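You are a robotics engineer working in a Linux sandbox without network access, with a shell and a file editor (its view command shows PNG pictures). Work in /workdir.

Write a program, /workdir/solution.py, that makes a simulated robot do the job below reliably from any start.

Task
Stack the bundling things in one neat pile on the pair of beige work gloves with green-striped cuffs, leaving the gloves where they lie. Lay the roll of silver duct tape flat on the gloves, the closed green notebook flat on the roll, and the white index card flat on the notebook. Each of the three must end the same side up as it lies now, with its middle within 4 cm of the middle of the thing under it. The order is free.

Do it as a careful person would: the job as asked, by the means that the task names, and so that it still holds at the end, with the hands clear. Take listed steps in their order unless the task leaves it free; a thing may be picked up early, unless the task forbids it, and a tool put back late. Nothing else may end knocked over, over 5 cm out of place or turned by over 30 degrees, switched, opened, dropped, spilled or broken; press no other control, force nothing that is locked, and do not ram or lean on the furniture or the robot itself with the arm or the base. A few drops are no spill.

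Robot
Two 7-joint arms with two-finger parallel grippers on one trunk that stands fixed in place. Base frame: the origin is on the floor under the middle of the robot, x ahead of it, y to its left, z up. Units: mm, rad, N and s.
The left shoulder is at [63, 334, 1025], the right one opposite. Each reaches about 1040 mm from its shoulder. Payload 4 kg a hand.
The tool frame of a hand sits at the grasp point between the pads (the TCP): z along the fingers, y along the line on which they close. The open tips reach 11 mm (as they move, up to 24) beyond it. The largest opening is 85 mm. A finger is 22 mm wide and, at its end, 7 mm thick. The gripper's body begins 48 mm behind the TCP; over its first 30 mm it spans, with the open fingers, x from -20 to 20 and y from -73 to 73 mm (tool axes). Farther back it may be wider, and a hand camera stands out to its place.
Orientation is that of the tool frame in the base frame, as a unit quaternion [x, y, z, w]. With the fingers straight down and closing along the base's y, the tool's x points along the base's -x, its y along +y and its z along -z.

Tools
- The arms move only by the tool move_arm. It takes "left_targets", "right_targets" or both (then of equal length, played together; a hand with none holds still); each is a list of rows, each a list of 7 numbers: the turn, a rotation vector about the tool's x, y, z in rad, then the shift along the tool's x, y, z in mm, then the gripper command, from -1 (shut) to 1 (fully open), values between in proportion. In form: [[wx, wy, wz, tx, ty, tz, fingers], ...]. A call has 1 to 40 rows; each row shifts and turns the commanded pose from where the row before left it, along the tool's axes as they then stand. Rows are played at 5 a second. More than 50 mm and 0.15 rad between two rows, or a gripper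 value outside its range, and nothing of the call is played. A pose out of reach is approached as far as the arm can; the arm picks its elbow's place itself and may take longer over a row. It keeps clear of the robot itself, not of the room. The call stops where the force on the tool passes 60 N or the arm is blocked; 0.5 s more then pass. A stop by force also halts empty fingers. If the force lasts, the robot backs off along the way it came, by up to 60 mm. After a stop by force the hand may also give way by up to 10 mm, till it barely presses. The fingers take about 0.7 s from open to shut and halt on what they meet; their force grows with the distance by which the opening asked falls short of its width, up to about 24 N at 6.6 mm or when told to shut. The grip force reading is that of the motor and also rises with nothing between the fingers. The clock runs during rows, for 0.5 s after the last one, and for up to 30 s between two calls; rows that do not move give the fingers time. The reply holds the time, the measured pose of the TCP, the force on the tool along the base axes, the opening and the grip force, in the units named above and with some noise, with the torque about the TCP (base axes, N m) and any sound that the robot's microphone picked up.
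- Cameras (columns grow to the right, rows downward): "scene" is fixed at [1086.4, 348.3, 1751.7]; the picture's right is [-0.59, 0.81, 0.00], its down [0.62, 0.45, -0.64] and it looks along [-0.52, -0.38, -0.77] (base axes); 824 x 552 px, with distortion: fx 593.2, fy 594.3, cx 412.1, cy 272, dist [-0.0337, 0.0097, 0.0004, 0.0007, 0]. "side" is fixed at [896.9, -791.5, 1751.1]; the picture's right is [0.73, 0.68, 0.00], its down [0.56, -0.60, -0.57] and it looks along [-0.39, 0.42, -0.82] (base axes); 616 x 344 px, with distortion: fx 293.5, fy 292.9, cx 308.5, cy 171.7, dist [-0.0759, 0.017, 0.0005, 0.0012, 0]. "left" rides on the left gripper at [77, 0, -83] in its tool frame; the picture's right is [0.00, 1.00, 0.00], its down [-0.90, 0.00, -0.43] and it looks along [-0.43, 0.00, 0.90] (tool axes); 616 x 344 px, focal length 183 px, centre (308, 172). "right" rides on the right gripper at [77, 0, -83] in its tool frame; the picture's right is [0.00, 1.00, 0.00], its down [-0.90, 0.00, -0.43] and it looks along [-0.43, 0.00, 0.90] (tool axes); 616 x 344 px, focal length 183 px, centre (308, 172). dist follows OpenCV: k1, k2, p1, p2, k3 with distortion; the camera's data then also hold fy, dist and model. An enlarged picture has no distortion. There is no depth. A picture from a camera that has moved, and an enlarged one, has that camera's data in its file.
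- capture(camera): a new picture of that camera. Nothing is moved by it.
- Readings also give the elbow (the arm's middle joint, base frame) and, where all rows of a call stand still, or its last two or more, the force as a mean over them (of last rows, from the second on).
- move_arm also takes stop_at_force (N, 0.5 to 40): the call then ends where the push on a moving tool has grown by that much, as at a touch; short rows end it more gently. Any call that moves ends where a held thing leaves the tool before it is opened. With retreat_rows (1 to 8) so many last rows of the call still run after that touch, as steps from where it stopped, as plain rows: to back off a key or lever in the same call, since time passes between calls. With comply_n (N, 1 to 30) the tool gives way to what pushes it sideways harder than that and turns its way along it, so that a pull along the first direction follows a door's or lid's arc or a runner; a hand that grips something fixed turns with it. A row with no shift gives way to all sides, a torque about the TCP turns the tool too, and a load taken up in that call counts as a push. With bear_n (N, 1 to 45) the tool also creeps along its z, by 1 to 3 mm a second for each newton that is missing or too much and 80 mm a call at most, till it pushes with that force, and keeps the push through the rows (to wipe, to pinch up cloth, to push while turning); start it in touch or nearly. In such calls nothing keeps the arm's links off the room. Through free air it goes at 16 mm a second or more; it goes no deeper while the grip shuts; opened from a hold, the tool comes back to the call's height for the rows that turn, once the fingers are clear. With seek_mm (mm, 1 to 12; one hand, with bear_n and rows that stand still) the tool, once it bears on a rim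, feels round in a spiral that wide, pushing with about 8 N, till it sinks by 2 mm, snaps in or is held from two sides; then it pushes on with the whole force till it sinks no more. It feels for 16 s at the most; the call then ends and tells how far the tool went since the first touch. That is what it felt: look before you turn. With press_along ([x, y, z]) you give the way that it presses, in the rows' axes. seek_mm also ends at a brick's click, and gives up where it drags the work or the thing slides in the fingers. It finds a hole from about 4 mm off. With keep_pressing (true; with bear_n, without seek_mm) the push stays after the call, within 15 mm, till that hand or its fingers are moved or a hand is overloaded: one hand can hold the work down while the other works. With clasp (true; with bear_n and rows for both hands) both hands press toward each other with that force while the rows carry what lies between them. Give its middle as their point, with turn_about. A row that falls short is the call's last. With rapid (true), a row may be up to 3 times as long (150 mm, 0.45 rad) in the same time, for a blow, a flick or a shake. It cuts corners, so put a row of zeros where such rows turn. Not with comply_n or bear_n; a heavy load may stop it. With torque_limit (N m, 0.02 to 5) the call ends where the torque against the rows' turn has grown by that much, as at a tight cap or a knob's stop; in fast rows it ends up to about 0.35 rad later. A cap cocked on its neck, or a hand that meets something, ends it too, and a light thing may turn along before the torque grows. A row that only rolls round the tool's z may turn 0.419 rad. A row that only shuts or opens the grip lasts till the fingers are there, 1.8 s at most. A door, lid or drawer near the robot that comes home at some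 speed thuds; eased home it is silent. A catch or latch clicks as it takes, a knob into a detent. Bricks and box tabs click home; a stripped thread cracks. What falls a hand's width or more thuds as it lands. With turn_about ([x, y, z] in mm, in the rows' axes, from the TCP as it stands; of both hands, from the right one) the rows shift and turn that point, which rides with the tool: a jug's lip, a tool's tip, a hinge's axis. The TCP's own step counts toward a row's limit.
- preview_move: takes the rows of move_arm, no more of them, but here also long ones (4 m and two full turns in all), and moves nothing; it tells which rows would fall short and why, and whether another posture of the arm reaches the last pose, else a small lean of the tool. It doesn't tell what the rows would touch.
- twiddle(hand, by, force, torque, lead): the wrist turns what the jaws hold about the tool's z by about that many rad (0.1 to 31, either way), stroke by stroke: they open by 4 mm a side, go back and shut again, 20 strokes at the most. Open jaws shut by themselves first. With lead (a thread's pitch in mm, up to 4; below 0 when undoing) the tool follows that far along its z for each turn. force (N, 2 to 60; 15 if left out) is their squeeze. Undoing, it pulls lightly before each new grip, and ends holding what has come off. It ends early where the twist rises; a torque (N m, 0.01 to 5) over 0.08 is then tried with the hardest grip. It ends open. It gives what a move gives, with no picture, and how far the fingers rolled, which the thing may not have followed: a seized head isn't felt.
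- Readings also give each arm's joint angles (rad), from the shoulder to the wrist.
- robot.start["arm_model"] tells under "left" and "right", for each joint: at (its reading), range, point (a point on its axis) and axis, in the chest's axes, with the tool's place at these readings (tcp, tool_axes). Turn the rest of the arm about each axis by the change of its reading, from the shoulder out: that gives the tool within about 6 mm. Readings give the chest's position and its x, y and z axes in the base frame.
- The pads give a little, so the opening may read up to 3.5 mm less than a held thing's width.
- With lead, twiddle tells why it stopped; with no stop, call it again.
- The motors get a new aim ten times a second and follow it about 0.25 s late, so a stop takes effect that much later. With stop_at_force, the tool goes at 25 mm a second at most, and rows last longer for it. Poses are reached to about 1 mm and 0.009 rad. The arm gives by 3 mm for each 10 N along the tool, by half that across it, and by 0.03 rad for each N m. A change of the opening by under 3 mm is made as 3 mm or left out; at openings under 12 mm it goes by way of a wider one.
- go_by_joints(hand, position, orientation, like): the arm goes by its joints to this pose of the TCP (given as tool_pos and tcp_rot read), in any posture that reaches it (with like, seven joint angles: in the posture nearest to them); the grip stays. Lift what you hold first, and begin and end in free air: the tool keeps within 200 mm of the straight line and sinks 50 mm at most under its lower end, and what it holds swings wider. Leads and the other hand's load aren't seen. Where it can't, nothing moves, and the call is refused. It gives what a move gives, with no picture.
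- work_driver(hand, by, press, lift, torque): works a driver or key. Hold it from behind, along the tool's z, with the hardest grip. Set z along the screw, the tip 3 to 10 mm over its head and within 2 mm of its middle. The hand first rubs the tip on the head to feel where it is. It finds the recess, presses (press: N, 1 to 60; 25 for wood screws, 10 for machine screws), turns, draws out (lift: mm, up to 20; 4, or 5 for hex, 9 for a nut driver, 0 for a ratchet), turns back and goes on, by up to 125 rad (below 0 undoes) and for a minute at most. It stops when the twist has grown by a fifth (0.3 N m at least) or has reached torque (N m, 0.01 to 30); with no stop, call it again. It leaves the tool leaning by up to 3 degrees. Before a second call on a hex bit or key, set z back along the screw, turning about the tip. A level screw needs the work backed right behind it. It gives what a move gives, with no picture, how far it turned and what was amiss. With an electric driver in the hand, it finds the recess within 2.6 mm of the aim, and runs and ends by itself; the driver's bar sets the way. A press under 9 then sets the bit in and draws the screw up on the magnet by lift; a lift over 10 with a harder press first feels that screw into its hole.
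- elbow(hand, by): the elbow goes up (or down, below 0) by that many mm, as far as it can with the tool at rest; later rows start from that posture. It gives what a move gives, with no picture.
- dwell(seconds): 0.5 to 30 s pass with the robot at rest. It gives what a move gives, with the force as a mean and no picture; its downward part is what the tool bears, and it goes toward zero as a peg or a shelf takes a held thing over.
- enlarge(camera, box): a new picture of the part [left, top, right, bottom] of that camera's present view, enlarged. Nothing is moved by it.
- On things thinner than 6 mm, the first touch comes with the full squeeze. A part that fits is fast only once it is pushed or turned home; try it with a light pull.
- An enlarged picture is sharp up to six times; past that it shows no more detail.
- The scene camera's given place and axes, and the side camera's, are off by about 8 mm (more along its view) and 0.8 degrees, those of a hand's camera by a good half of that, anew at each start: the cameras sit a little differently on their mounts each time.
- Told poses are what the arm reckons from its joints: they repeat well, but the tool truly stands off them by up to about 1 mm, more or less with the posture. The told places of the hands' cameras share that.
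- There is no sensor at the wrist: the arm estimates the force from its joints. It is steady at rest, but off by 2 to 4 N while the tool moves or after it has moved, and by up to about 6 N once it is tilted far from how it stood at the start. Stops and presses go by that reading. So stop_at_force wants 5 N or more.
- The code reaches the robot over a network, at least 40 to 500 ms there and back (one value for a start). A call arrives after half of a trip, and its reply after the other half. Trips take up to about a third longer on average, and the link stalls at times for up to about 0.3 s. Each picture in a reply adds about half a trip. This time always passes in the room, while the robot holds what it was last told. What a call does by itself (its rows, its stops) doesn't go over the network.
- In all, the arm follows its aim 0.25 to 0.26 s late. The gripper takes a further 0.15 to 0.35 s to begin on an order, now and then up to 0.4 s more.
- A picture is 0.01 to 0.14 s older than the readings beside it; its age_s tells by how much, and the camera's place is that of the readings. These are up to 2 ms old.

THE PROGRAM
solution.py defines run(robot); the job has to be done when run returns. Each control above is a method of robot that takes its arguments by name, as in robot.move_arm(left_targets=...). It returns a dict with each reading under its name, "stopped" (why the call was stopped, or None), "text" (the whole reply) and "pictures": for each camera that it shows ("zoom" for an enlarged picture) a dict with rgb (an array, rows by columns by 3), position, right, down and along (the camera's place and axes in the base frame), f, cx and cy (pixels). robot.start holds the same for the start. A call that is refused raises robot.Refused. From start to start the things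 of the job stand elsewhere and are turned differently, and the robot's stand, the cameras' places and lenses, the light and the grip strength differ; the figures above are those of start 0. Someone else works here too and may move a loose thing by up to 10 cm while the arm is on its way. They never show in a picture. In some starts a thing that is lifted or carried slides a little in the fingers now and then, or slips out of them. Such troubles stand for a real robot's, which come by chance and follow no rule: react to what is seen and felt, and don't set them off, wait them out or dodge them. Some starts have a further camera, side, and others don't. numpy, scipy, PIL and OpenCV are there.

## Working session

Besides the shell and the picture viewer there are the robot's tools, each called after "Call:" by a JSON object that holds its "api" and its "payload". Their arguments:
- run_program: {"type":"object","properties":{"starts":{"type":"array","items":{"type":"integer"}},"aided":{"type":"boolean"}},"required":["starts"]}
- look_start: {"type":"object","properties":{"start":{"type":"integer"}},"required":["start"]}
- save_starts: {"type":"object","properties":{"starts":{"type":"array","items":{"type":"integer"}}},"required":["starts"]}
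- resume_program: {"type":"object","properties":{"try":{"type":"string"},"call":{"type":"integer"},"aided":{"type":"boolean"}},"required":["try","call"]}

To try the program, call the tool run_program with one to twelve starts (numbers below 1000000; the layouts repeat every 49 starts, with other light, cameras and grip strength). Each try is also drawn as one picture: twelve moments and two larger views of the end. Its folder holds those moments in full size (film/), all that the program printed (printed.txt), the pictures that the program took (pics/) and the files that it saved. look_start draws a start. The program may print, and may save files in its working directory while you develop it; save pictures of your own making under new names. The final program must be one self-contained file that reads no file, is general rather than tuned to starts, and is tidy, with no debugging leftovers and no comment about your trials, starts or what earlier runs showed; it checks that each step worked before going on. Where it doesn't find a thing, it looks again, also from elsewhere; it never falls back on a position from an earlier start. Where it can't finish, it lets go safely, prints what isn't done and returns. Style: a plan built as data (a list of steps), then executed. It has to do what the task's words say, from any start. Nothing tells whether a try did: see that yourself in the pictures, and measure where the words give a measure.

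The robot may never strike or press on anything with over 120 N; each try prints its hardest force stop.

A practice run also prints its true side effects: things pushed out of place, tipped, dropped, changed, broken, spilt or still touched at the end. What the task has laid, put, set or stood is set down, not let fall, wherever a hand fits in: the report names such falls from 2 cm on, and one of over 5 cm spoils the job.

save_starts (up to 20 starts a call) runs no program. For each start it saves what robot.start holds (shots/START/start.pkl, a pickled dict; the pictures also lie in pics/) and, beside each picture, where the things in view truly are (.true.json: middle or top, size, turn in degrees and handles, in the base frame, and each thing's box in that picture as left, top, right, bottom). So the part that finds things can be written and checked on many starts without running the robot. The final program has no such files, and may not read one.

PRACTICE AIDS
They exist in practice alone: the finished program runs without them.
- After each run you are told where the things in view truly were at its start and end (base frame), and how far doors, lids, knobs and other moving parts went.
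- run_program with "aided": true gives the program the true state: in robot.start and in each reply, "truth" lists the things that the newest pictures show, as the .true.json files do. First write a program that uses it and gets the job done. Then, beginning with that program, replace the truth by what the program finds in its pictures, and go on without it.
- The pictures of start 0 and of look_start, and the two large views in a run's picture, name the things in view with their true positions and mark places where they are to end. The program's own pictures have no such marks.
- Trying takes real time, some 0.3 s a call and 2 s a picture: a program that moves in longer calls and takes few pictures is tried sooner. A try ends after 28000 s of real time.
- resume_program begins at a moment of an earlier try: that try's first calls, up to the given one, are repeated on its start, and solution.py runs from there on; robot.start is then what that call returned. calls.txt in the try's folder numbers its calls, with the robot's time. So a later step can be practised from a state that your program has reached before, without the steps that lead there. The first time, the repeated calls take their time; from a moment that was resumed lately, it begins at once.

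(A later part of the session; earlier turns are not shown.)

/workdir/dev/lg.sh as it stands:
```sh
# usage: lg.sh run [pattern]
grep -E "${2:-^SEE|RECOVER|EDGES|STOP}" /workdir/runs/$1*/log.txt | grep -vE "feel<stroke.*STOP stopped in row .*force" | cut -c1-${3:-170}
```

Call:
{"api": "run_program", "payload": {"starts": [27,37,3,34,26,1], "aided": true}}

```text
start 27: the program ran to its end; ended at 496 s after 226 calls; force stops 0; side effects: none; picture: runs/011_start27/film.png
truly, at the start (base frame, mm): duct tape middle [935.0, -69.0, 744.0], turned 172.0 degrees; work gloves middle [801.0, 98.0, 733.0], turned -6.0 degrees; notebook middle [645.0, -296.0, 726.0], turned -140.0 degrees; bundle card middle [829.0, 526.0, 721.0], turned -137.0 degrees
truly, at the end (base frame, mm): duct tape middle [802.0, 99.0, 770.0], turned -173.0 degrees; work gloves middle [801.0, 98.0, 733.0], turned -6.0 degrees; notebook middle [802.0, 101.0, 801.0], turned -41.0 degrees; bundle card middle [800.0, 106.0, 808.0], turned 139.0 degrees
truly, parts that move: red carton top front flap turns from 90 (shut) to 0 (open) degrees: -52.1 at the start, -52.1 to -52.1 on the way, -52.1 at the end; green-marked carton top front flap turns from 90 (shut) to 0 (open) degrees: -1 at the start, -1 to -1 on the way, -1 at the end; foil-lined carton top front flap turns from 90 (shut) to 0 (open) degrees: -35 at the start, -35 to -35 on the way, -35 at the end; red carton tape length turns from 0 (shut) to 165 (open) degrees: -0.1 at the start, -0.1 to -0.1 on the way, -0.1 at the end; small carton top front flap turns from 90 (shut) to 0 (open) degrees: 48 at the start, 48 to 48 on the way, 48 at the end; plain carton top front flap turns from 90 (shut) to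 0 (open) degrees: 2 at the start, 2 to 2 on the way, 2 at the end; red carton top right flap turns from 90 (shut) to 0 (open) degrees: 50.2 at the start, 50.2 to 50.2 on the way, 50.2 at the end; red carton top left flap turns from 90 (shut) to 0 (open) degrees: 27 at the start, 27 to 27 on the way, 27 at the end
Trouble in 'get the card ready at the edge': the left hand did not get there: out of reach
Trouble in 'centre the card': the left hand did not get there: out of reach
Done: the tape, the notebook and the card lie on the gloves.

start 37: the program ran to its end; ended at 373 s after 198 calls; force stops 0; side effects: none; picture: runs/011_start37/film.png
truly, at the start (base frame, mm): duct tape middle [732.0, -202.0, 744.0], turned 173.0 degrees; work gloves middle [825.0, 191.0, 733.0], turned 164.0 degrees; notebook middle [609.0, -672.0, 726.0], turned -91.0 degrees; bundle card middle [815.0, 559.0, 721.0], turned -173.0 degrees
truly, at the end (base frame, mm): duct tape middle [826.0, 198.0, 770.0], turned -159.0 degrees; work gloves middle [825.0, 191.0, 733.0], turned 164.0 degrees; notebook middle [825.0, 201.0, 801.0], turned -40.0 degrees; bundle card middle [821.0, 207.0, 808.0], turned 141.0 degrees
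truly, parts that move: red carton top front flap turns from 90 (shut) to 0 (open) degrees: -52.1 at the start, -52.1 to -52.1 on the way, -52.1 at the end; green-marked carton top front flap turns from 90 (shut) to 0 (open) degrees: -1 at the start, -1 to -1 on the way, -1 at the end; red carton tape length turns from 0 (shut) to 165 (open) degrees: -0.1 at the start, -0.1 to -0.1 on the way, -0.1 at the end; small carton top front flap turns from 90 (shut) to 0 (open) degrees: 48 at the start, 48 to 48 on the way, 48 at the end; foil-lined carton top front flap turns from 90 (shut) to 0 (open) degrees: -35 at the start, -35 to -35 on the way, -35 at the end; plain carton top front flap turns from 90 (shut) to 0 (open) degrees: 2 at the start, 2 to 2 on the way, 2 at the end; red carton top left flap turns from 90 (shut) to 0 (open) degrees: 27 at the start, 27 to 27 on the way, 27 at the end; red carton bottom front flap turns from 90 (shut) to 0 (open) degrees: 89.9 at the start, 89.9 to 89.9 on the way, 89.9 at the end
Trouble in 'get the card ready at the edge': the left hand did not get there: out of reach
Done: the tape, the notebook and the card lie on the gloves.

start 3: the program ran to its end; ended at 432 s after 204 calls; force stops 0; side effects: none; picture: runs/011_start3/film.png
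truly, at the start (base frame, mm): duct tape middle [680.0, -282.0, 744.0], turned -11.0 degrees; work gloves middle [571.0, -53.0, 733.0], turned 91.0 degrees; notebook middle [619.0, -570.0, 726.0], turned 44.0 degrees; bundle card middle [763.0, 278.0, 721.0], turned 101.0 degrees
truly, at the end (base frame, mm): duct tape middle [574.0, -50.0, 770.0], turned 13.0 degrees; work gloves middle [571.0, -53.0, 733.0], turned 91.0 degrees; notebook middle [576.0, -51.0, 801.0], turned 140.0 degrees; bundle card middle [569.0, -39.0, 808.0], turned 140.0 degrees
truly, parts that move: red carton top front flap turns from 90 (shut) to 0 (open) degrees: -52.1 at the start, -52.1 to -52.1 on the way, -52.1 at the end; green-marked carton top front flap turns from 90 (shut) to 0 (open) degrees: -1 at the start, -1 to -1 on the way, -1 at the end; red carton top right flap turns from 90 (shut) to 0 (open) degrees: 50.2 at the start, 50.2 to 50.2 on the way, 50.2 at the end; red carton tape length turns from 0 (shut) to 165 (open) degrees: -0.1 at the start, -0.1 to -0.1 on the way, -0.1 at the end; red carton top left flap turns from 90 (shut) to 0 (open) degrees: 27 at the start, 27 to 27 on the way, 27 at the end; small carton top front flap turns from 90 (shut) to 0 (open) degrees: 48 at the start, 48 to 48 on the way, 48 at the end; plain carton top front flap turns from 90 (shut) to 0 (open) degrees: 2 at the start, 2 to 2 on the way, 2 at the end; small carton top left flap turns from 90 (shut) to 0 (open) degrees: -12 at the start, -12 to -12 on the way, -12 at the end
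Trouble in 'get the card ready at the edge': the left hand did not get there: out of reach
Trouble in 'slide the notebook over the edge': the right hand did not get there: out of reach
Done: the tape, the notebook and the card lie on the gloves.

start 34: the program ran to its end; ended at 337 s after 189 calls; force stops 0; side effects: none; picture: runs/011_start34/film.png
truly, at the start (base frame, mm): duct tape middle [855.0, -243.0, 744.0], turned -128.0 degrees; work gloves middle [616.0, -267.0, 733.0], turned 177.0 degrees; notebook middle [575.0, -699.0, 726.0], turned 42.0 degrees; bundle card middle [548.0, 443.0, 721.0], turned 138.0 degrees
truly, at the end (base frame, mm): duct tape middle [621.0, -263.0, 770.0], turned -116.0 degrees; work gloves middle [616.0, -267.0, 733.0], turned 177.0 degrees; notebook middle [624.0, -264.0, 801.0], turned 140.0 degrees; bundle card middle [615.0, -251.0, 808.0], turned 139.0 degrees
truly, parts that move: red carton top front flap turns from 90 (shut) to 0 (open) degrees: -52.1 at the start, -52.1 to -52.1 on the way, -52.1 at the end; green-marked carton top front flap turns from 90 (shut) to 0 (open) degrees: -1 at the start, -1 to -1 on the way, -1 at the end; red carton top right flap turns from 90 (shut) to 0 (open) degrees: 50.2 at the start, 50.2 to 50.2 on the way, 50.2 at the end; red carton tape length turns from 0 (shut) to 165 (open) degrees: -0.1 at the start, -0.1 to -0.1 on the way, -0.1 at the end; red carton bottom front flap turns from 90 (shut) to 0 (open) degrees: 89.9 at the start, 89.9 to 89.9 on the way, 89.9 at the end; red carton top left flap turns from 90 (shut) to 0 (open) degrees: 27 at the start, 27 to 27 on the way, 27 at the end; small carton top front flap turns from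 90 (shut) to 0 (open) degrees: 48 at the start, 48 to 48 on the way, 48 at the end; plain carton top front flap turns from 90 (shut) to 0 (open) degrees: 2 at the start, 2 to 2 on the way, 2 at the end
Done: the tape, the notebook and the card lie on the gloves.

start 26: the program ran to its end; ended at 400 s after 219 calls; force stops 0; side effects: none; picture: runs/011_start26/film.png
truly, at the start (base frame, mm): duct tape middle [825.0, -470.0, 744.0], turned 92.0 degrees; work gloves middle [864.0, -67.0, 733.0], turned -82.0 degrees; notebook middle [612.0, -558.0, 726.0], turned -155.0 degrees; bundle card middle [836.0, 555.0, 721.0], turned -100.0 degrees
truly, at the end (base frame, mm): duct tape middle [855.0, -63.0, 770.0], turned 124.0 degrees; work gloves middle [864.0, -67.0, 733.0], turned -82.0 degrees; notebook middle [858.0, -65.0, 801.0], turned 140.0 degrees; bundle card middle [848.0, -54.0, 808.0], turned -40.0 degrees
truly, parts that move: red carton top front flap turns from 90 (shut) to 0 (open) degrees: -52.1 at the start, -52.1 to -52.1 on the way, -52.1 at the end; green-marked carton top front flap turns from 90 (shut) to 0 (open) degrees: -1 at the start, -1 to -1 on the way, -1 at the end; red carton tape length turns from 0 (shut) to 165 (open) degrees: -0.1 at the start, -0.1 to -0.1 on the way, -0.1 at the end; small carton top front flap turns from 90 (shut) to 0 (open) degrees: 48 at the start, 48 to 48 on the way, 48 at the end; plain carton top front flap turns from 90 (shut) to 0 (open) degrees: 2 at the start, 2 to 2 on the way, 2 at the end; foil-lined carton top front flap turns from 90 (shut) to 0 (open) degrees: -35 at the start, -35 to -35 on the way, -35 at the end; small carton top left flap turns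 from 90 (shut) to 0 (open) degrees: -12 at the start, -12 to -12 on the way, -12 at the end; plain carton top right flap turns from 90 (shut) to 0 (open) degrees: 1.1 at the start, 1.1 to 1.1 on the way, 1.1 at the end
Trouble in 'get the card ready at the edge': the left hand did not get there: out of reach
Trouble in 'get the card ready at the edge': the left hand did not get there: out of reach
Trouble in 'get the card ready at the edge': the left hand did not get there: out of reach
Trouble in 'slide the notebook over the edge': the right hand did not get there: out of reach
Trouble in 'slide the notebook over the edge': the right hand did not get there: out of reach
Done: the tape, the notebook and the card lie on the gloves.

start 1: the program ran to its end; ended at 337 s after 191 calls; force stops 0; side effects: none; picture: runs/011_start1/film.png
truly, at the start (base frame, mm): duct tape middle [896.0, -181.0, 744.0], turned -177.0 degrees; work gloves middle [786.0, -2.0, 733.0], turned 164.0 degrees; notebook middle [592.0, -263.0, 726.0], turned -47.0 degrees; bundle card middle [758.0, 186.0, 721.0], turned -164.0 degrees; red carton top front flap middle [894.0, 400.0, 920.0], turned to -52.1 degrees (shut 90.0, open 0.0)
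truly, at the end (base frame, mm): duct tape middle [792.0, 0.0, 770.0], turned -166.0 degrees; work gloves middle [786.0, -2.0, 733.0], turned 164.0 degrees; notebook middle [790.0, 1.0, 801.0], turned -40.0 degrees; bundle card middle [784.0, 9.0, 808.0], turned 141.0 degrees
truly, parts that move: red carton top front flap turns from 90 (shut) to 0 (open) degrees: -52.1 at the start, -52.1 to -52.1 on the way, -52.1 at the end; green-marked carton top front flap turns from 90 (shut) to 0 (open) degrees: -1 at the start, -1 to -1 on the way, -1 at the end; red carton top right flap turns from 90 (shut) to 0 (open) degrees: 50.2 at the start, 50.2 to 50.2 on the way, 50.2 at the end; red carton tape length turns from 0 (shut) to 165 (open) degrees: -0.1 at the start, -0.1 to -0.1 on the way, -0.1 at the end; red carton top left flap turns from 90 (shut) to 0 (open) degrees: 27 at the start, 27 to 27 on the way, 27 at the end; small carton top front flap turns from 90 (shut) to 0 (open) degrees: 48 at the start, 48 to 48 on the way, 48 at the end; plain carton top front flap turns from 90 (shut) to 0 (open) degrees: 2 at the start, 2 to 2 on the way, 2 at the end; small carton top left flap turns from 90 (shut) to 0 (open) degrees: -12 at the start, -12 to -12 on the way, -12 at the end
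Done: the tape, the notebook and the card lie on the gloves.
```

```bash
cd /workdir/dev; sh lg.sh 011 'REJECT|RECOVER [^N]|STOP' 250 | grep -v "feel<lay" | cut -c19-
```

```text
start1/log.txt:SEE#89 notebook still_there<stroke<sli (592,-268) 45d top=733 fit=0.13 e=(-52,53,3) z=720-733 t=0 REJECT
start1/log.txt:SEE#91 notebook still_there<stroke<sli (602,-279) 46d top=733 fit=0.09 e=(-42,42,4) z=720-733 t=0 REJECT
start26/log.txt:RECOVER the left hand did not get there: out of reach
start26/log.txt:RECOVER the left hand did not get there: out of reach
start26/log.txt:SEE#51 card still_there<stroke<sli (588,512) 81d top=722 fit=0.23 e=(-70,52,0) z=720-722 t=0 REJECT
start26/log.txt:SEE#53 card still_there<stroke<sli (582,473) 81d top=722 fit=0.03 e=(-76,13,0) z=720-722 t=0 REJECT
start26/log.txt:RECOVER the left hand did not get there: out of reach
start26/log.txt:RECOVER the right hand did not get there: out of reach
start26/log.txt:RECOVER the right hand did not get there: out of reach
start26/log.txt:#211 389s r move<stroke<centre p=[853.9 -63.3 853. ] z=[ 42.1  16.2 -89.2] F=[ 0.1 -1.  -1.8] o=36.3 elb=1179 q=[ 0.2  1.2 -0.3  0.6  0.4  0.9 -0.1] STOP stopped in row 2 (right hand): the held thing left the tool; t
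start27/log.txt:RECOVER the left hand did not get there: out of reach
start27/log.txt:#55 120s l move<stroke<slide_to_edge p=[594.9 500.  772.1] z=[   0.     0.2 -100. ] F=[-0.8 -0.8 -2.1] o=35.9 elb=1288 q=[-0.4  0.9 -0.2  1.4  0.2  0.9  0.3] STOP stopped in row 2 (left hand): the held thing left the
start27/log.txt:RECOVER the left hand did not get there: out of reach
start3/log.txt:RECOVER the left hand did not get there: out of reach
start3/log.txt:#112 228s r move<stroke<slide_to_edge p=[ 563.9 -589.9  767.9] z=[   0.2    0.  -100. ] F=[ 0.   0.8 -0.2] o=84.8 elb=1285 q=[-0.4  0.9  0.1  1.4 -0.1  0.9  1. ] STOP stopped in row 3 (right hand): the held thing left
start3/log.txt:RECOVER the right hand did not get there: out of reach
start34/log.txt:SEE#58 tape still_there<grip_tape< (865,-262) -1d top=768 fit=0.10 e=(29,52,1) z=720-768 t=0 REJECT
start37/log.txt:SEE#31 card still_there<stroke<sli (825,567) 32d top=722 fit=-0.13 e=(-48,-59,23) z=720-722 t=0 REJECT
start37/log.txt:SEE#33 card still_there<stroke<sli (832,541) 8d top=722 fit=0.30 e=(-41,-85,-1) z=720-722 t=0 REJECT
start37/log.txt:RECOVER the left hand did not get there: out of reach
start37/log.txt:#63 116s l move<stroke<slide_to_edge p=[594.4 498.5 772. ] z=[  -0.2    0.  -100. ] F=[ 0.3 -0.1  1.3] o=36.0 elb=1290 q=[-0.3  0.9 -0.1  1.4  0.1  0.8  0.5] STOP stopped in row 2 (left hand): the held thing left the
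start37/log.txt:#111 197s r move<stroke<slide_to_edge p=[ 614.6 -640.7  769. ] z=[  -0.1   -0.4 -100. ] F=[0.1 1.3 1. ] o=85.2 elb=1236 q=[-0.5  1.   0.   1.1 -0.   1.   0.9] STOP stopped in row 3 (right hand): the held thing left t
```

```bash
cd /workdir/dev && cat p1_base.py p2_things.py p3_see.py
```

```text
"""Pile the duct tape, the notebook and the index card on the work gloves.

The tape is carried by its wall. The notebook and the card cannot be pinched where they lie, so each is slid part
way over the bench's front edge and taken by its faces with a level hand.

Lengths are in mm and angles in rad. Places on the bench are complex numbers, x + iy in the base frame.
"""
from dataclasses import dataclass
from functools import partial
from itertools import combinations, product
from typing import Callable, NamedTuple

import cv2
import numpy as np
from numpy.lib.stride_tricks import sliding_window_view
from scipy.optimize import least_squares
from scipy.spatial.transform import Rotation as Rot

BENCH = 720.0
PLANK = 198.5
OPEN = 85.0
UP = np.array([0.0, 0.0, 1.0])
rad = np.radians


class Trouble(Exception):
    """A step did not go as it should."""


def unit(angle):
    return np.exp(1j * angle)


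def wrap(angle, period=2 * np.pi):
    return (angle + period / 2) % period - period / 2


def flat(point):
    return point[..., 0] + 1j * point[..., 1]


def at(place, z):
    return np.stack(np.broadcast_arrays(np.real(place), np.imag(place), z), axis=-1).astype(float)


def ramp(value, low, high):
    return np.clip((value - low) / (high - low), 0, 1)


def lattice(corner, opposite, step):
    return np.arange(corner.real, opposite.real, step)[:, None] + 1j * np.arange(corner.imag, opposite.imag, step)


def box(length, width):
    return np.array([1 + 1j, -1 + 1j, -1 - 1j, 1 - 1j]).real * length / 2 + 0.5j * width * np.array([1, 1, -1, -1])


def circle(radius, count=36):
    return radius * unit(np.arange(count) * 2 * np.pi / count)


def outline(corners, step=8):
    """Points along a closed polygon, and its direction at each."""
    points, directions = [], []
    for a, b in zip(corners, np.roll(corners, -1)):
        count = max(1, round(abs(b - a) / step))
        points.extend(a + (b - a) * (np.arange(count) + 0.5) / count)
        directions.extend([np.angle(b - a)] * count)
    return np.array(points), np.array(directions)


# ---------------------------------------------------------------- the things

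class Cue(NamedTuple):
    """Points of a thing at which a picture should (or, with a weight below 0, should not) show a feature."""
    feature: str
    points: np.ndarray
    weight: float
    directions: np.ndarray = None


def edge_cue(corners, weight):
    points, directions = outline(corners)
    return Cue("edge", points, weight, directions)


def rim_cue(feature, corners, weight):
    return Cue(feature, outline(corners, 14)[0], weight)


def area_cue(feature, corner, opposite, weight):
    return Cue(feature, lattice(corner, opposite, 14).ravel(), weight)


@dataclass(frozen=True, eq=False)
class Thing:
    """Its size, the turn after which it looks the same, and its looks from above, with x along its length."""
    name: str
    length: float
    width: float
    height: float
    period: float
    cues: tuple


class Pose(NamedTuple):
    place: complex
    yaw: float
    top: float
    fit: float = 1.0


GLOVE_SHAPE = np.array([-124 - 82j, -49 - 66j, 94 - 68j, 114 - 10j, 109 + 56j, 54 + 58j, 41 + 80j, -19 + 60j,
                        -56 + 58j, -130 + 74j, -140 - 40j])
GLOVES = Thing("gloves", 270, 161, 26, 2 * np.pi, (
    area_cue("striped", -122 - 60j, -64 + 55j, 0.25), area_cue("tan", -46 - 42j, 96 + 52j, 0.25),
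    rim_cue("tan", GLOVE_SHAPE + 12 * unit(np.angle(GLOVE_SHAPE)), -0.15),
    rim_cue("striped", GLOVE_SHAPE + 16 * unit(np.angle(GLOVE_SHAPE)), -0.15), edge_cue(GLOVE_SHAPE, 0.2)))
TAPE = Thing("tape", 115, 115, 48, rad(5), (
    Cue("pale", circle(48), 0.25), Cue("pale", circle(32), -0.25), edge_cue(circle(57.5), 0.2),
    edge_cue(circle(38.5), 0.3)))
NOTEBOOK = Thing("notebook", 210, 148, 13, np.pi, (
    rim_cue("green", box(196, 134), 0.35), rim_cue("green", box(228, 166), -0.25), edge_cue(box(210, 148), 0.4)))
CARD = Thing("card", 127, 76, 2, np.pi, (
    area_cue("pale", -56 - 28j, 57 + 29j, 0.25), edge_cue(box(127, 76), 0.75)))


# ---------------------------------------------------------------- seeing

def blur(image, sigma):
    return cv2.GaussianBlur(image, (0, 0), sigma)


class View:
    """A picture with its camera. fix, a shift and a turn in the camera's axes, corrects the mount as told;
    opening is that of the fingers in the picture, if it shows any."""

    def __init__(self, picture, fix=np.zeros(6), opening=None):
        self.picture, self.opening = picture, opening
        told = np.column_stack([picture["right"], picture["down"], picture["along"]])
        self.origin = picture["position"] + told @ fix[:3]
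        self.axes = told @ Rot.from_rotvec(fix[3:]).as_matrix()
        self.focal = np.array([picture["f"], picture.get("fy", picture["f"])])
        self.centre = np.array([picture["cx"], picture["cy"]])

    def slopes(self, points):
        d = (points - self.origin) @ self.axes
        return d[..., :2] / np.maximum(d[..., 2:], 1.0)

    def cast(self, slopes, z):
        rays = slopes @ self.axes[:, :2].T + self.axes[:, 2]
        return self.origin + rays * (z - self.origin[2]) / rays[..., 2:]

    def grain(self, z):
        """About the width that a pixel covers at this height."""
        return max(self.origin[2] - z, 50) / self.focal[0]

    def sample(self, places, z, step):
        """The colours at a lattice of places, and which of them are in the picture and clear of the fingers."""
        slopes = self.slopes(at(places, z))
        k1, k2 = self.picture.get("dist", (0, 0))[:2]
        r2 = np.minimum(np.sum(slopes ** 2, axis=-1, keepdims=True), 4.0)
        pixels = (self.centre + self.focal * slopes * (1 + k1 * r2 + k2 * r2 ** 2) - 0.5).astype(np.float32)
        rgb = blur(self.picture["rgb"].astype(np.float32), max(0.3, 0.4 * step / self.grain(z)))
        seen = np.all((pixels > 0.5) & (pixels < np.array(rgb.shape[1::-1]) - 1.5), axis=-1)
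        if self.opening is not None:
            beside = np.maximum(np.abs(slopes[..., 0]) - 0.14 - self.opening / 220, 0)
            seen &= slopes[..., 1] < 0.08 + 0.6 * beside
        return cv2.remap(rgb, pixels, None, cv2.INTER_LINEAR, borderMode=cv2.BORDER_REPLICATE), seen


def features(view, places, z, step):
    """Maps from -1 to 1 of the colours that tell the things apart, and of edges as doubled directions."""
    colours, seen = view.sample(places, z, step)
    rgb = view.picture["rgb"]
    white = np.percentile(rgb[:len(rgb) // 2].mean(axis=2), 90) + 5
    red, green, blue = np.moveaxis(colours, -1, 0)
    light = colours.mean(axis=2) + 10
    greenness = np.minimum(green - red, green - blue) / light
    maps = {
        "green": ramp(greenness, 0.15, 0.3),
        "striped": ramp(blur(greenness, 4 / step), 0.04, 0.11),
        "tan": ramp((green - blue) / white, 0.08, 0.14) * ramp(greenness, 0.1, 0.03),
        "pale": ramp(light / white, 0.5, 0.7) * ramp(np.ptp(colours, axis=2) / light, 0.3, 0.18),
    }
    maps = {name: ((2 * value - 1) * seen).astype(np.float32) for name, value in maps.items()}
    width = max(step, view.grain(z), 2.4) / step
    dx, dy = np.gradient(blur(colours, 0.75 * width), axis=(0, 1))
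    slope = (dx + 1j * dy) * width
    reach = 2 * round(2 * width) + 1
    strongest = cv2.dilate(np.mean(np.abs(slope) ** 2, axis=2), np.ones((reach, reach)))
    maps["edge"] = (-np.mean(slope ** 2, axis=2) / (strongest + (0.009 * white) ** 2) * seen).astype(np.complex64)
    return maps, seen.astype(np.float32)


def match(view, thing, top, corner, opposite, step, yaws, in_sight=0.7, cover=None):
    """The pose, with its middle between two corners, that best explains the picture. The fit suffers where less
    than the share in_sight of the thing shows; cover is the pose of the tape, where that may hide a part."""
    margin = int(max(np.abs(cue.points).max() for cue in thing.cues) / step) + 2
    places = lattice(corner - margin * step * (1 + 1j), opposite + margin * step * (1 + 1j), step)
    maps, seen = features(view, places, top, step)
    if cover:
        crossing = flat(view.cast(view.slopes(at(places, top)), cover.top))
        free = np.minimum(np.abs(crossing - cover.place), np.abs(places - cover.place)) > TAPE.width / 2 + 3
        maps, seen = {name: image * free for name, image in maps.items()}, seen * free
    inner = places[margin:-margin, margin:-margin]

    def mean_of(image, points, factors=1.0):
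        cells = np.round(points / step + margin * (1 + 1j))
        values = sliding_window_view(image, inner.shape)[cells.real.astype(int), cells.imag.astype(int)]
        return np.tensordot(np.broadcast_to(factors, len(points)).astype(values.dtype), values, 1).real / len(points)

    best = Pose(corner, 0.0, top, -1.0)
    for yaw in yaws:
        score, shown = 0.0, 0.0
        for cue in thing.cues:
            points = cue.points * unit(yaw)
            share = mean_of(seen, points)
            if cue.feature == "edge":
                agreement = 1.8 * mean_of(maps["edge"], points, unit(-2 * (cue.directions + yaw))) - 0.5 * share
            else:
                agreement = mean_of(maps[cue.feature], points)
            score, shown = score + cue.weight * agreement, shown + abs(cue.weight) * share
        fit = score / np.maximum(shown, in_sight)
        cell = np.unravel_index(np.argmax(fit), fit.shape)
        if fit[cell] > best.fit:
            best = Pose(inner[cell], yaw, top, fit[cell])
    return best


def search(view, thing, top, place, radius, yaws, **sight):
    """A coarse match round a place and then a fine one."""
    for step in (4.0, 2.0 if thing is GLOVES else 1.0):
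        pose = match(view, thing, top, place - radius * (1 + 1j), place + radius * (1 + 1j), step, yaws, **sight)
        place, radius, yaws = pose.place, 7, pose.yaw + rad(np.arange(-4, 5))
    return pose


def patch_matches(first, second, places, usable, reach):
    """Spots of the bench that two views show alike: the spot in each, and the directions that the match fixes."""
    step, size = abs(places[1, 0] - places[0, 0]), 24
    images, masks = [], []
    for view in (first, second):
        colours, seen = view.sample(places, BENCH, step)
        grey = np.log(colours.mean(axis=2) + 10)
        images.append(blur(grey, 0.8) - blur(grey, 3))
        masks.append(seen & usable)
    found = []
    for i, j in product(*(range(reach, extent - size - reach, size // 2) for extent in places.shape)):
        inner = np.s_[i:i + size, j:j + size]
        outer = np.s_[i - reach:i + size + reach, j - reach:j + size + reach]
        if not (masks[0][inner].all() and masks[1][outer].all()) or images[0][inner].std() < 0.008:
            continue
        score = cv2.matchTemplate(images[1][outer], images[0][inner], cv2.TM_CCOEFF_NORMED)
        u, v = np.unravel_index(np.argmax(score - 1e-3 * np.hypot(*np.indices(score.shape) - reach)), score.shape)
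        if score[u, v] < 0.75 or min(u, v) == 0 or max(u, v) == 2 * reach:
            continue
        s = score[u - 1:u + 2, v - 1:v + 2]
        slope = np.array([s[2, 1] - s[0, 1], s[1, 2] - s[1, 0]]) / 2
        mixed = (s[2, 2] + s[0, 0] - s[0, 2] - s[2, 0]) / 4
        curve = -np.array([[s[2, 1] + s[0, 1] - 2 * s[1, 1], mixed], [mixed, s[1, 2] + s[1, 0] - 2 * s[1, 1]]])
        sharpness, ways = np.linalg.eigh(curve)
        if sharpness[1] > 0.05:
            shift = np.array([u, v]) - reach + np.linalg.solve(curve + 0.02 * np.eye(2), slope)
            here = places[i + size // 2, j + size // 2]
            found.append((here, here + complex(*shift) * step, ways.T * (sharpness > 0.35 * sharpness[1])[:, None]))
    return found


def calibrate(pictures, places, usable):
    """The correction of a hand camera's mount that makes its pictures of the bare bench agree."""
    fix = np.zeros(6)
    spread = np.array([3.0, 3.0, 5.0, 0.006, 0.006, 0.006])
    for reach, softness in ((12, 2.0), (4, 0.6)):
        views = [View(picture, fix, OPEN) for picture in pictures]
        pairs = []
        for m, n in combinations(range(len(views)), 2):
            found = patch_matches(views[m], views[n], places, usable, reach)
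            if found:
                here, there, ways = map(np.array, zip(*found))
                pairs.append((m, n, views[m].slopes(at(here, BENCH)), views[n].slopes(at(there, BENCH)), ways))

        def misses(guess):
            tried = [View(picture, guess) for picture in pictures]
            gaps = [np.einsum("kij,kj->ki", ways, (tried[m].cast(a, BENCH) - tried[n].cast(b, BENCH))[:, :2]).ravel()
                    for m, n, a, b, ways in pairs]
            return np.concatenate(gaps + [softness * guess / spread])

        fix = least_squares(misses, fix, x_scale=spread, loss="cauchy", f_scale=softness).x
    return fix


def find_edge(views, y):
    """The x of the bench's front edge near this y. The edge itself can look like the floor behind it, so it is
    reckoned from the line where the brown plank meets the grey top."""
    places = lattice(complex(450, y - 300), complex(950, y + 300), 1.0)[:, ::4]
    rises = []
    for view in views:
        colours, seen = view.sample(places, BENCH, 1.0)
        blueness = (colours[..., 2] - colours[..., 0]) / colours.mean()
        rises.append(np.where(seen, np.gradient(blur(blueness, 2.5), axis=0), np.nan))
    rise = np.array([np.nanmedian(row) if np.isfinite(row).sum() > 30 else 0.0 for row in np.hstack(rises)])
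    if rise.max() < 0.004:
        raise Trouble("the bench's edge is not in sight")
    line = np.abs(np.arange(len(rise)) - np.argmax(rise)) < 5
    return np.average(places[line, 0].real, weights=np.maximum(rise[line], 0) ** 2) - PLANK
```

```bash
cd /workdir/dev && cat p4_move.py p6_plan.py p9_dev.py build.sh lg.sh ed.py
```

```text
# ---------------------------------------------------------------- moving

DOWN_POSTURE = np.array([0.0, 0.5, 0.0, 1.4, 0.0, 1.2, 0.0])
LEVEL_POSTURE = np.array([-1.0, 1.4, 0.0, 1.7, 1.8, -1.5, 1.6])
CAMERA = np.array([77.0, 0.0, -83.0])
TIP = 24.0
FINGER = 22.0
HAND = 309.5
REACH = 712.0


def hand_axes(heading, tilt, roll=0.0):
    """Tool axes for fingers that lean by tilt from straight down toward heading; at roll 0 the camera is on top."""
    z = at(np.sin(tilt) * unit(heading), -np.cos(tilt))
    x = at(np.cos(tilt) * unit(heading), np.sin(tilt))
    return np.column_stack([x, np.cross(z, x), z]) @ Rot.from_rotvec([0, 0, roll]).as_matrix()


def camera_pose(place, z, heading, tilt):
    """The tool pose that brings the hand's camera to this point."""
    axes = hand_axes(heading, tilt)
    return at(place, z) - axes @ CAMERA, axes


class Chain:
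    """An arm's kinematics."""

    def __init__(self, model, chest):
        self.rest = np.array(model["at"])
        self.low, self.high = np.array(model["range"]).T
        self.pivots, self.hinges = np.array(model["point"]) + chest, np.array(model["axis"])
        self.tcp, self.tool = np.array(model["tcp"]) + chest, np.array(model["tool_axes"]).T

    def forward(self, joints):
        turn, shift, pivots, hinges = np.eye(3), np.zeros(3), [], []
        spins = Rot.from_rotvec(self.hinges * (joints - self.rest)[:, None]).as_matrix()
        for pivot, hinge, spin in zip(self.pivots, self.hinges, spins):
            pivots.append(turn @ pivot + shift)
            hinges.append(turn @ hinge)
            turn, shift = turn @ spin, shift + turn @ (pivot - spin @ pivot)
        return turn @ self.tcp + shift, turn @ self.tool, np.array(pivots), np.array(hinges)

    def solve(self, point, axes, joints):
        """Joint angles for a tool pose, found from the given ones; None if there are none."""
        for _ in range(80):
            tcp, tool, pivots, hinges = self.forward(joints)
            miss = np.r_[(point - tcp) / 300, Rot.from_matrix(axes @ tool.T).as_rotvec()]
            jacobian = np.vstack([np.cross(hinges, tcp - pivots).T / 300, hinges.T])
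            step = jacobian.T @ np.linalg.solve(jacobian @ jacobian.T + 1e-3 * np.eye(6), miss)
            step -= 0.5 * joints[2] * (np.eye(7) - np.linalg.pinv(jacobian) @ jacobian)[2]
            joints = np.clip(joints + step * 0.4 / max(np.abs(step).max(), 0.4), self.low + 0.08, self.high - 0.08)
            if np.abs(step).max() < 1e-3:
                break
        return joints if np.linalg.norm(miss) < 4e-3 else None


class Arm:
    """An arm with its hand and camera. The hand either points down or is level, each in a posture of its own."""

    def __init__(self, robot, readings, side):
        self.robot, self.readings, self.side = robot, readings, side
        self.sign = 1 if side == "left" else -1
        self.chain = Chain(readings["arm_model"][side], np.array(readings["chest position"]))
        self.shoulder = self.chain.pivots[1]
        self.home = camera_pose(430 + 500j * self.sign, 1150, 0, rad(20))
        self.level_home = at(400 + 560j * self.sign, 920), self.level_axes(-self.sign * rad(40))
        self.fix = np.zeros(6)
        self.asked = OPEN
        self.level = False

    @property
    def point(self):
        return np.array(self.readings[f"{self.side}_tool_pos"], float)

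    @property
    def axes(self):
        return Rot.from_quat(self.readings[f"{self.side}_tcp_rot"]).as_matrix()

    @property
    def opening(self):
        return self.readings[f"{self.side}_opening"]

    def level_axes(self, heading):
        return hand_axes(heading, np.pi / 2, self.sign * np.pi / 2)

    def bearing(self, place):
        return np.angle(place - flat(self.shoulder))

    def lean(self, place, z):
        """The least tilt at which the hand, pointing down and away from the shoulder, reaches a point."""
        tilts = rad(np.arange(0, 71))
        out = np.abs(place - flat(self.shoulder))[..., None] - HAND * np.sin(tilts)
        within = np.hypot(out, z + HAND * np.cos(tilts) - self.shoulder[2]) < REACH
        return np.where(within, tilts, np.pi / 2).min(axis=-1)

    def call(self, control, **arguments):
        try:
            reply = control(**arguments)
        except self.robot.Refused as refusal:
            raise Trouble(f"the {self.side} arm refused: {refusal}") from None
        self.readings.update(reply)
        return reply

    def play(self, rows, **options):
        """Plays rows with the opening last asked for; returns why they were stopped, or None."""
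        rows = [[float(value) for value in (*row, 2 * self.asked / OPEN - 1)] for row in rows]
        for first in range(0, len(rows), 40):
            targets = {f"{self.side}_targets": rows[first:first + 40]}
            stopped = self.call(self.robot.move_arm, **targets, **options)["stopped"]
            if stopped:
                return stopped
        return None

    def follow(self, poses, step, **options):
        """Goes in straight lines through tool poses; returns why it was stopped, or None."""
        rows, point, axes = [], self.point, self.axes
        for goal, goal_axes in poses:
            twist = Rot.from_matrix(axes.T @ goal_axes).as_rotvec()
            count = int(max(np.linalg.norm(goal - point) / step, np.linalg.norm(twist) * 300 / max(step, 20))) + 1
            for k in range(count):
                midway = axes @ Rot.from_rotvec(twist * k / count).as_matrix()
                rows.append(np.r_[twist, midway.T @ (goal - point)] / count)
            point, axes = goal, goal_axes
        return self.play(rows, **options)

    def move(self, point, axes=None, step=40.0, opening=None):
        self.asked = self.asked if opening is None else opening
        pose = point, self.axes if axes is None else axes
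        stopped = self.follow([pose], step)
        if stopped and "left the tool" in stopped and self.asked > 0:
            # Open fingers that come off what they pressed on can read as a lost hold.
            stopped = self.follow([pose], step)
        if stopped or np.linalg.norm(self.point - point) > 10:
            raise Trouble(f"the {self.side} hand did not get there: {stopped or 'out of reach'}")

    def feel(self, point, step=5.0, force=6.0):
        """Moves gently toward a point; tells whether it met something on the way."""
        return bool(self.follow([(point, self.axes)], step, stop_at_force=force))

    def fingers(self, opening):
        self.asked = opening
        self.play(np.zeros((4, 6)))

    def swing(self, level):
        """Goes by its joints to the home of one of the two postures."""
        point, axes = self.level_home if level else self.home
        posture = LEVEL_POSTURE if level else DOWN_POSTURE
        joints = self.chain.solve(point, axes, posture)
        self.call(self.robot.go_by_joints, hand=self.side, position=point.tolist(),
                  orientation=Rot.from_matrix(axes).as_quat().tolist(),
                  like=(posture if joints is None else joints).tolist())
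        if np.linalg.norm(self.point - point) > 10:
            raise Trouble(f"the {self.side} arm did not change its posture")
        self.level = level

    def view(self):
        picture = self.call(self.robot.capture, camera=self.side)["pictures"][self.side]
        return View(picture, self.fix, self.opening)


# ---------------------------------------------------------------- the plan

class Step(NamedTuple):
    """An action that raises Trouble unless it worked, when it can be left out, and where to go on after trouble."""
    name: str
    action: Callable
    unless: Callable = bool
    again_from: str = None


def build_plan(job):
    plan = [
        Step("look over the bench", job.survey),
        Step("find the gloves", partial(job.find, GLOVES)),
        Step("get the card ready at the edge", partial(job.slide_to_edge, CARD)),
        Step("lay the tape on the gloves", job.lay_tape),
    ]
    for thing in (NOTEBOOK, CARD):
        first, lying = f"find the {thing.name}", partial(job.on_pile, thing)
        plan += [
            Step(first, partial(job.find, thing)),
            Step(f"slide the {thing.name} over the edge", partial(job.slide_to_edge, thing), lying, first),
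            Step(f"look at the {BELOW[thing].name}", partial(job.watch_pile, thing), lying, first),
            Step(f"pick up the {thing.name}", partial(job.pick_up, thing), lying, first),
            Step(f"lay the {thing.name} on the {BELOW[thing].name}", partial(job.lay, thing), lying, first),
            Step(f"centre the {thing.name}", partial(job.centre, thing), again_from=first),
        ]
    return plan + [Step("bring the hands clear", job.recover)]


def execute(plan, job, spare_tries=8):
    names = [step.name for step in plan]
    index = 0
    while index < len(plan):
        step = plan[index]
        try:
            if not step.unless():
                step.action()
            index += 1
        except Trouble as trouble:
            print(f"Trouble in '{step.name}': {trouble}")
            try:
                job.recover()
            except Trouble as further:
                print(f"Trouble in letting go: {further}")
            if spare_tries == 0:
                print("Not done: " + "; ".join(names[index:]))
                return
            spare_tries -= 1
            index = names.index(step.again_from or step.name)
    print("Done: the tape, the notebook and the card lie on the gloves.")


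def run(robot):
    job = Job(robot)
    execute(build_plan(job), job)


# ---- development logging
import sys, traceback
np.set_printoptions(precision=1, suppress=True, linewidth=200)
_log = open("log.txt", "w")
_T = {}
def _say(*a):
    print(*a, file=_log, flush=True)
def _who():
    return "<".join(f.name for f in traceback.extract_stack()[::-1] if f.name not in ("_who", "_call", "play", "follow", "execute", "run", "<module>", "_near", "<listcomp>", "<lambda>", "_run_code", "_run_module_as_main", "main"))[:48]
_NAMES = {"gloves": "work gloves", "tape": "duct tape", "notebook": "notebook", "card": "bundle card"}
_old_call = Arm.call
_n = [0]
def _call(self, control, **a):
    r = _old_call(self, control, **a)
    _n[0] += 1
    for t in r.get("truth") or []:
        _T[t["name"]] = t
    if "camera" not in a:
        g = lambda k: np.array(r[f"{self.side}_{k}"])
        _say(f"#{_n[0]} {r['clock']:.0f}s {self.side[0]} {_who()} p={self.point} z={100*self.axes[:,2]} F={g('ft_force')} o={self.opening} elb={g('elbow')[2]:.0f} q={g('joint angles')} {'STOP ' + r['stopped'][:90] if r['stopped'] else ''}")
    return r
Arm.call = _call
_old_near = Job.near
import pickle
_pk = open("near.pkl", "wb")
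def _near(self, view, thing, place, radius, tops, yaws, in_sight):
    keep = SURE_FIT[thing]; SURE_FIT[thing] = -9; old = self.poses[thing]
    _old_near(self, view, thing, place, radius, tops, yaws, in_sight)
    SURE_FIT[thing] = keep; p = self.poses[thing]
    if p.fit <= keep: self.poses[thing] = old
    t = _T.get(_NAMES[thing.name]); s = ""
    if t:
        c = complex(*t["centre"][:2]); y = rad(t["yaw"])
        if thing is NOTEBOOK: c += 3.5 * unit(y); y += np.pi / 2
        s = f"e=({(p.place-c).real:.0f},{(p.place-c).imag:.0f},{np.degrees(wrap(p.yaw-y, thing.period)):.0f}) z={t['foot_top_z'][0]:.0f}-{t['foot_top_z'][1]:.0f} t={t['tilt']}"
    _say(f"SEE#{_n[0]} {thing.name} {_who()[:22]} ({p.place.real:.0f},{p.place.imag:.0f}) {np.degrees(wrap(p.yaw, thing.period)):.0f}d top={p.top:.0f} fit={p.fit:.2f}", s, "" if p.fit > keep else "REJECT")
    pickle.dump(dict(n=_n[0], view={**view.__dict__, "picture": {**view.picture, "rgb": cv2.imencode(".png", view.picture["rgb"])[1]}}, thing=thing.name, place=place, radius=radius, tops=tops, yaws=yaws, in_sight=in_sight, truth=dict(_T), poses={k.name: tuple(v) for k, v in self.poses.items()}, got=tuple(p)), _pk); _pk.flush()
    return p.fit > keep
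Job.near = _near
_old_survey = Job.survey
def _survey(self):
    _old_survey(self)
    _say("EDGES", list(self.edges.values()), [a.fix * [1, 1, 1, 57, 57, 57] for a in self.arms.values()], {t.name: (np.round(p.place), round(float(p.fit), 2)) for t, p in self.poses.items()})
Job.survey = _survey
_old_recover = Job.recover
def _recover(self):
    _say("RECOVER", sys.exc_info()[1])
    _old_recover(self)
Job.recover = _recover
cd /workdir/dev
cat p1_base.py p2_things.py p3_see.py p4_move.py p5_job.py p6_plan.py > final.py
if [ "$1" = final ]; then cp final.py ../solution.py; else cat final.py p9_dev.py $1 > ../solution.py; fi
python -m py_compile ../solution.py; wc -l final.py
# usage: lg.sh run [pattern]
grep -E "${2:-^SEE|RECOVER|EDGES|STOP}" /workdir/runs/$1*/log.txt | grep -vE "feel<stroke.*STOP stopped in row .*force" | cut -c1-${3:-170}
class F:
    def __init__(s,n): s.n=n; s.s=open('/workdir/dev/'+n).read()
    def rep(s,a,b):
        assert s.s.count(a)>=1,a
        s.s=s.s.replace(a,b); return s
    def between(s,a,b,new):
        i=s.s.index(a); j=s.s.index(b,i) if b else len(s.s); s.s=s.s[:i]+new+s.s[j:]; return s
    def save(s): open('/workdir/dev/'+s.n,'w').write(s.s)
```

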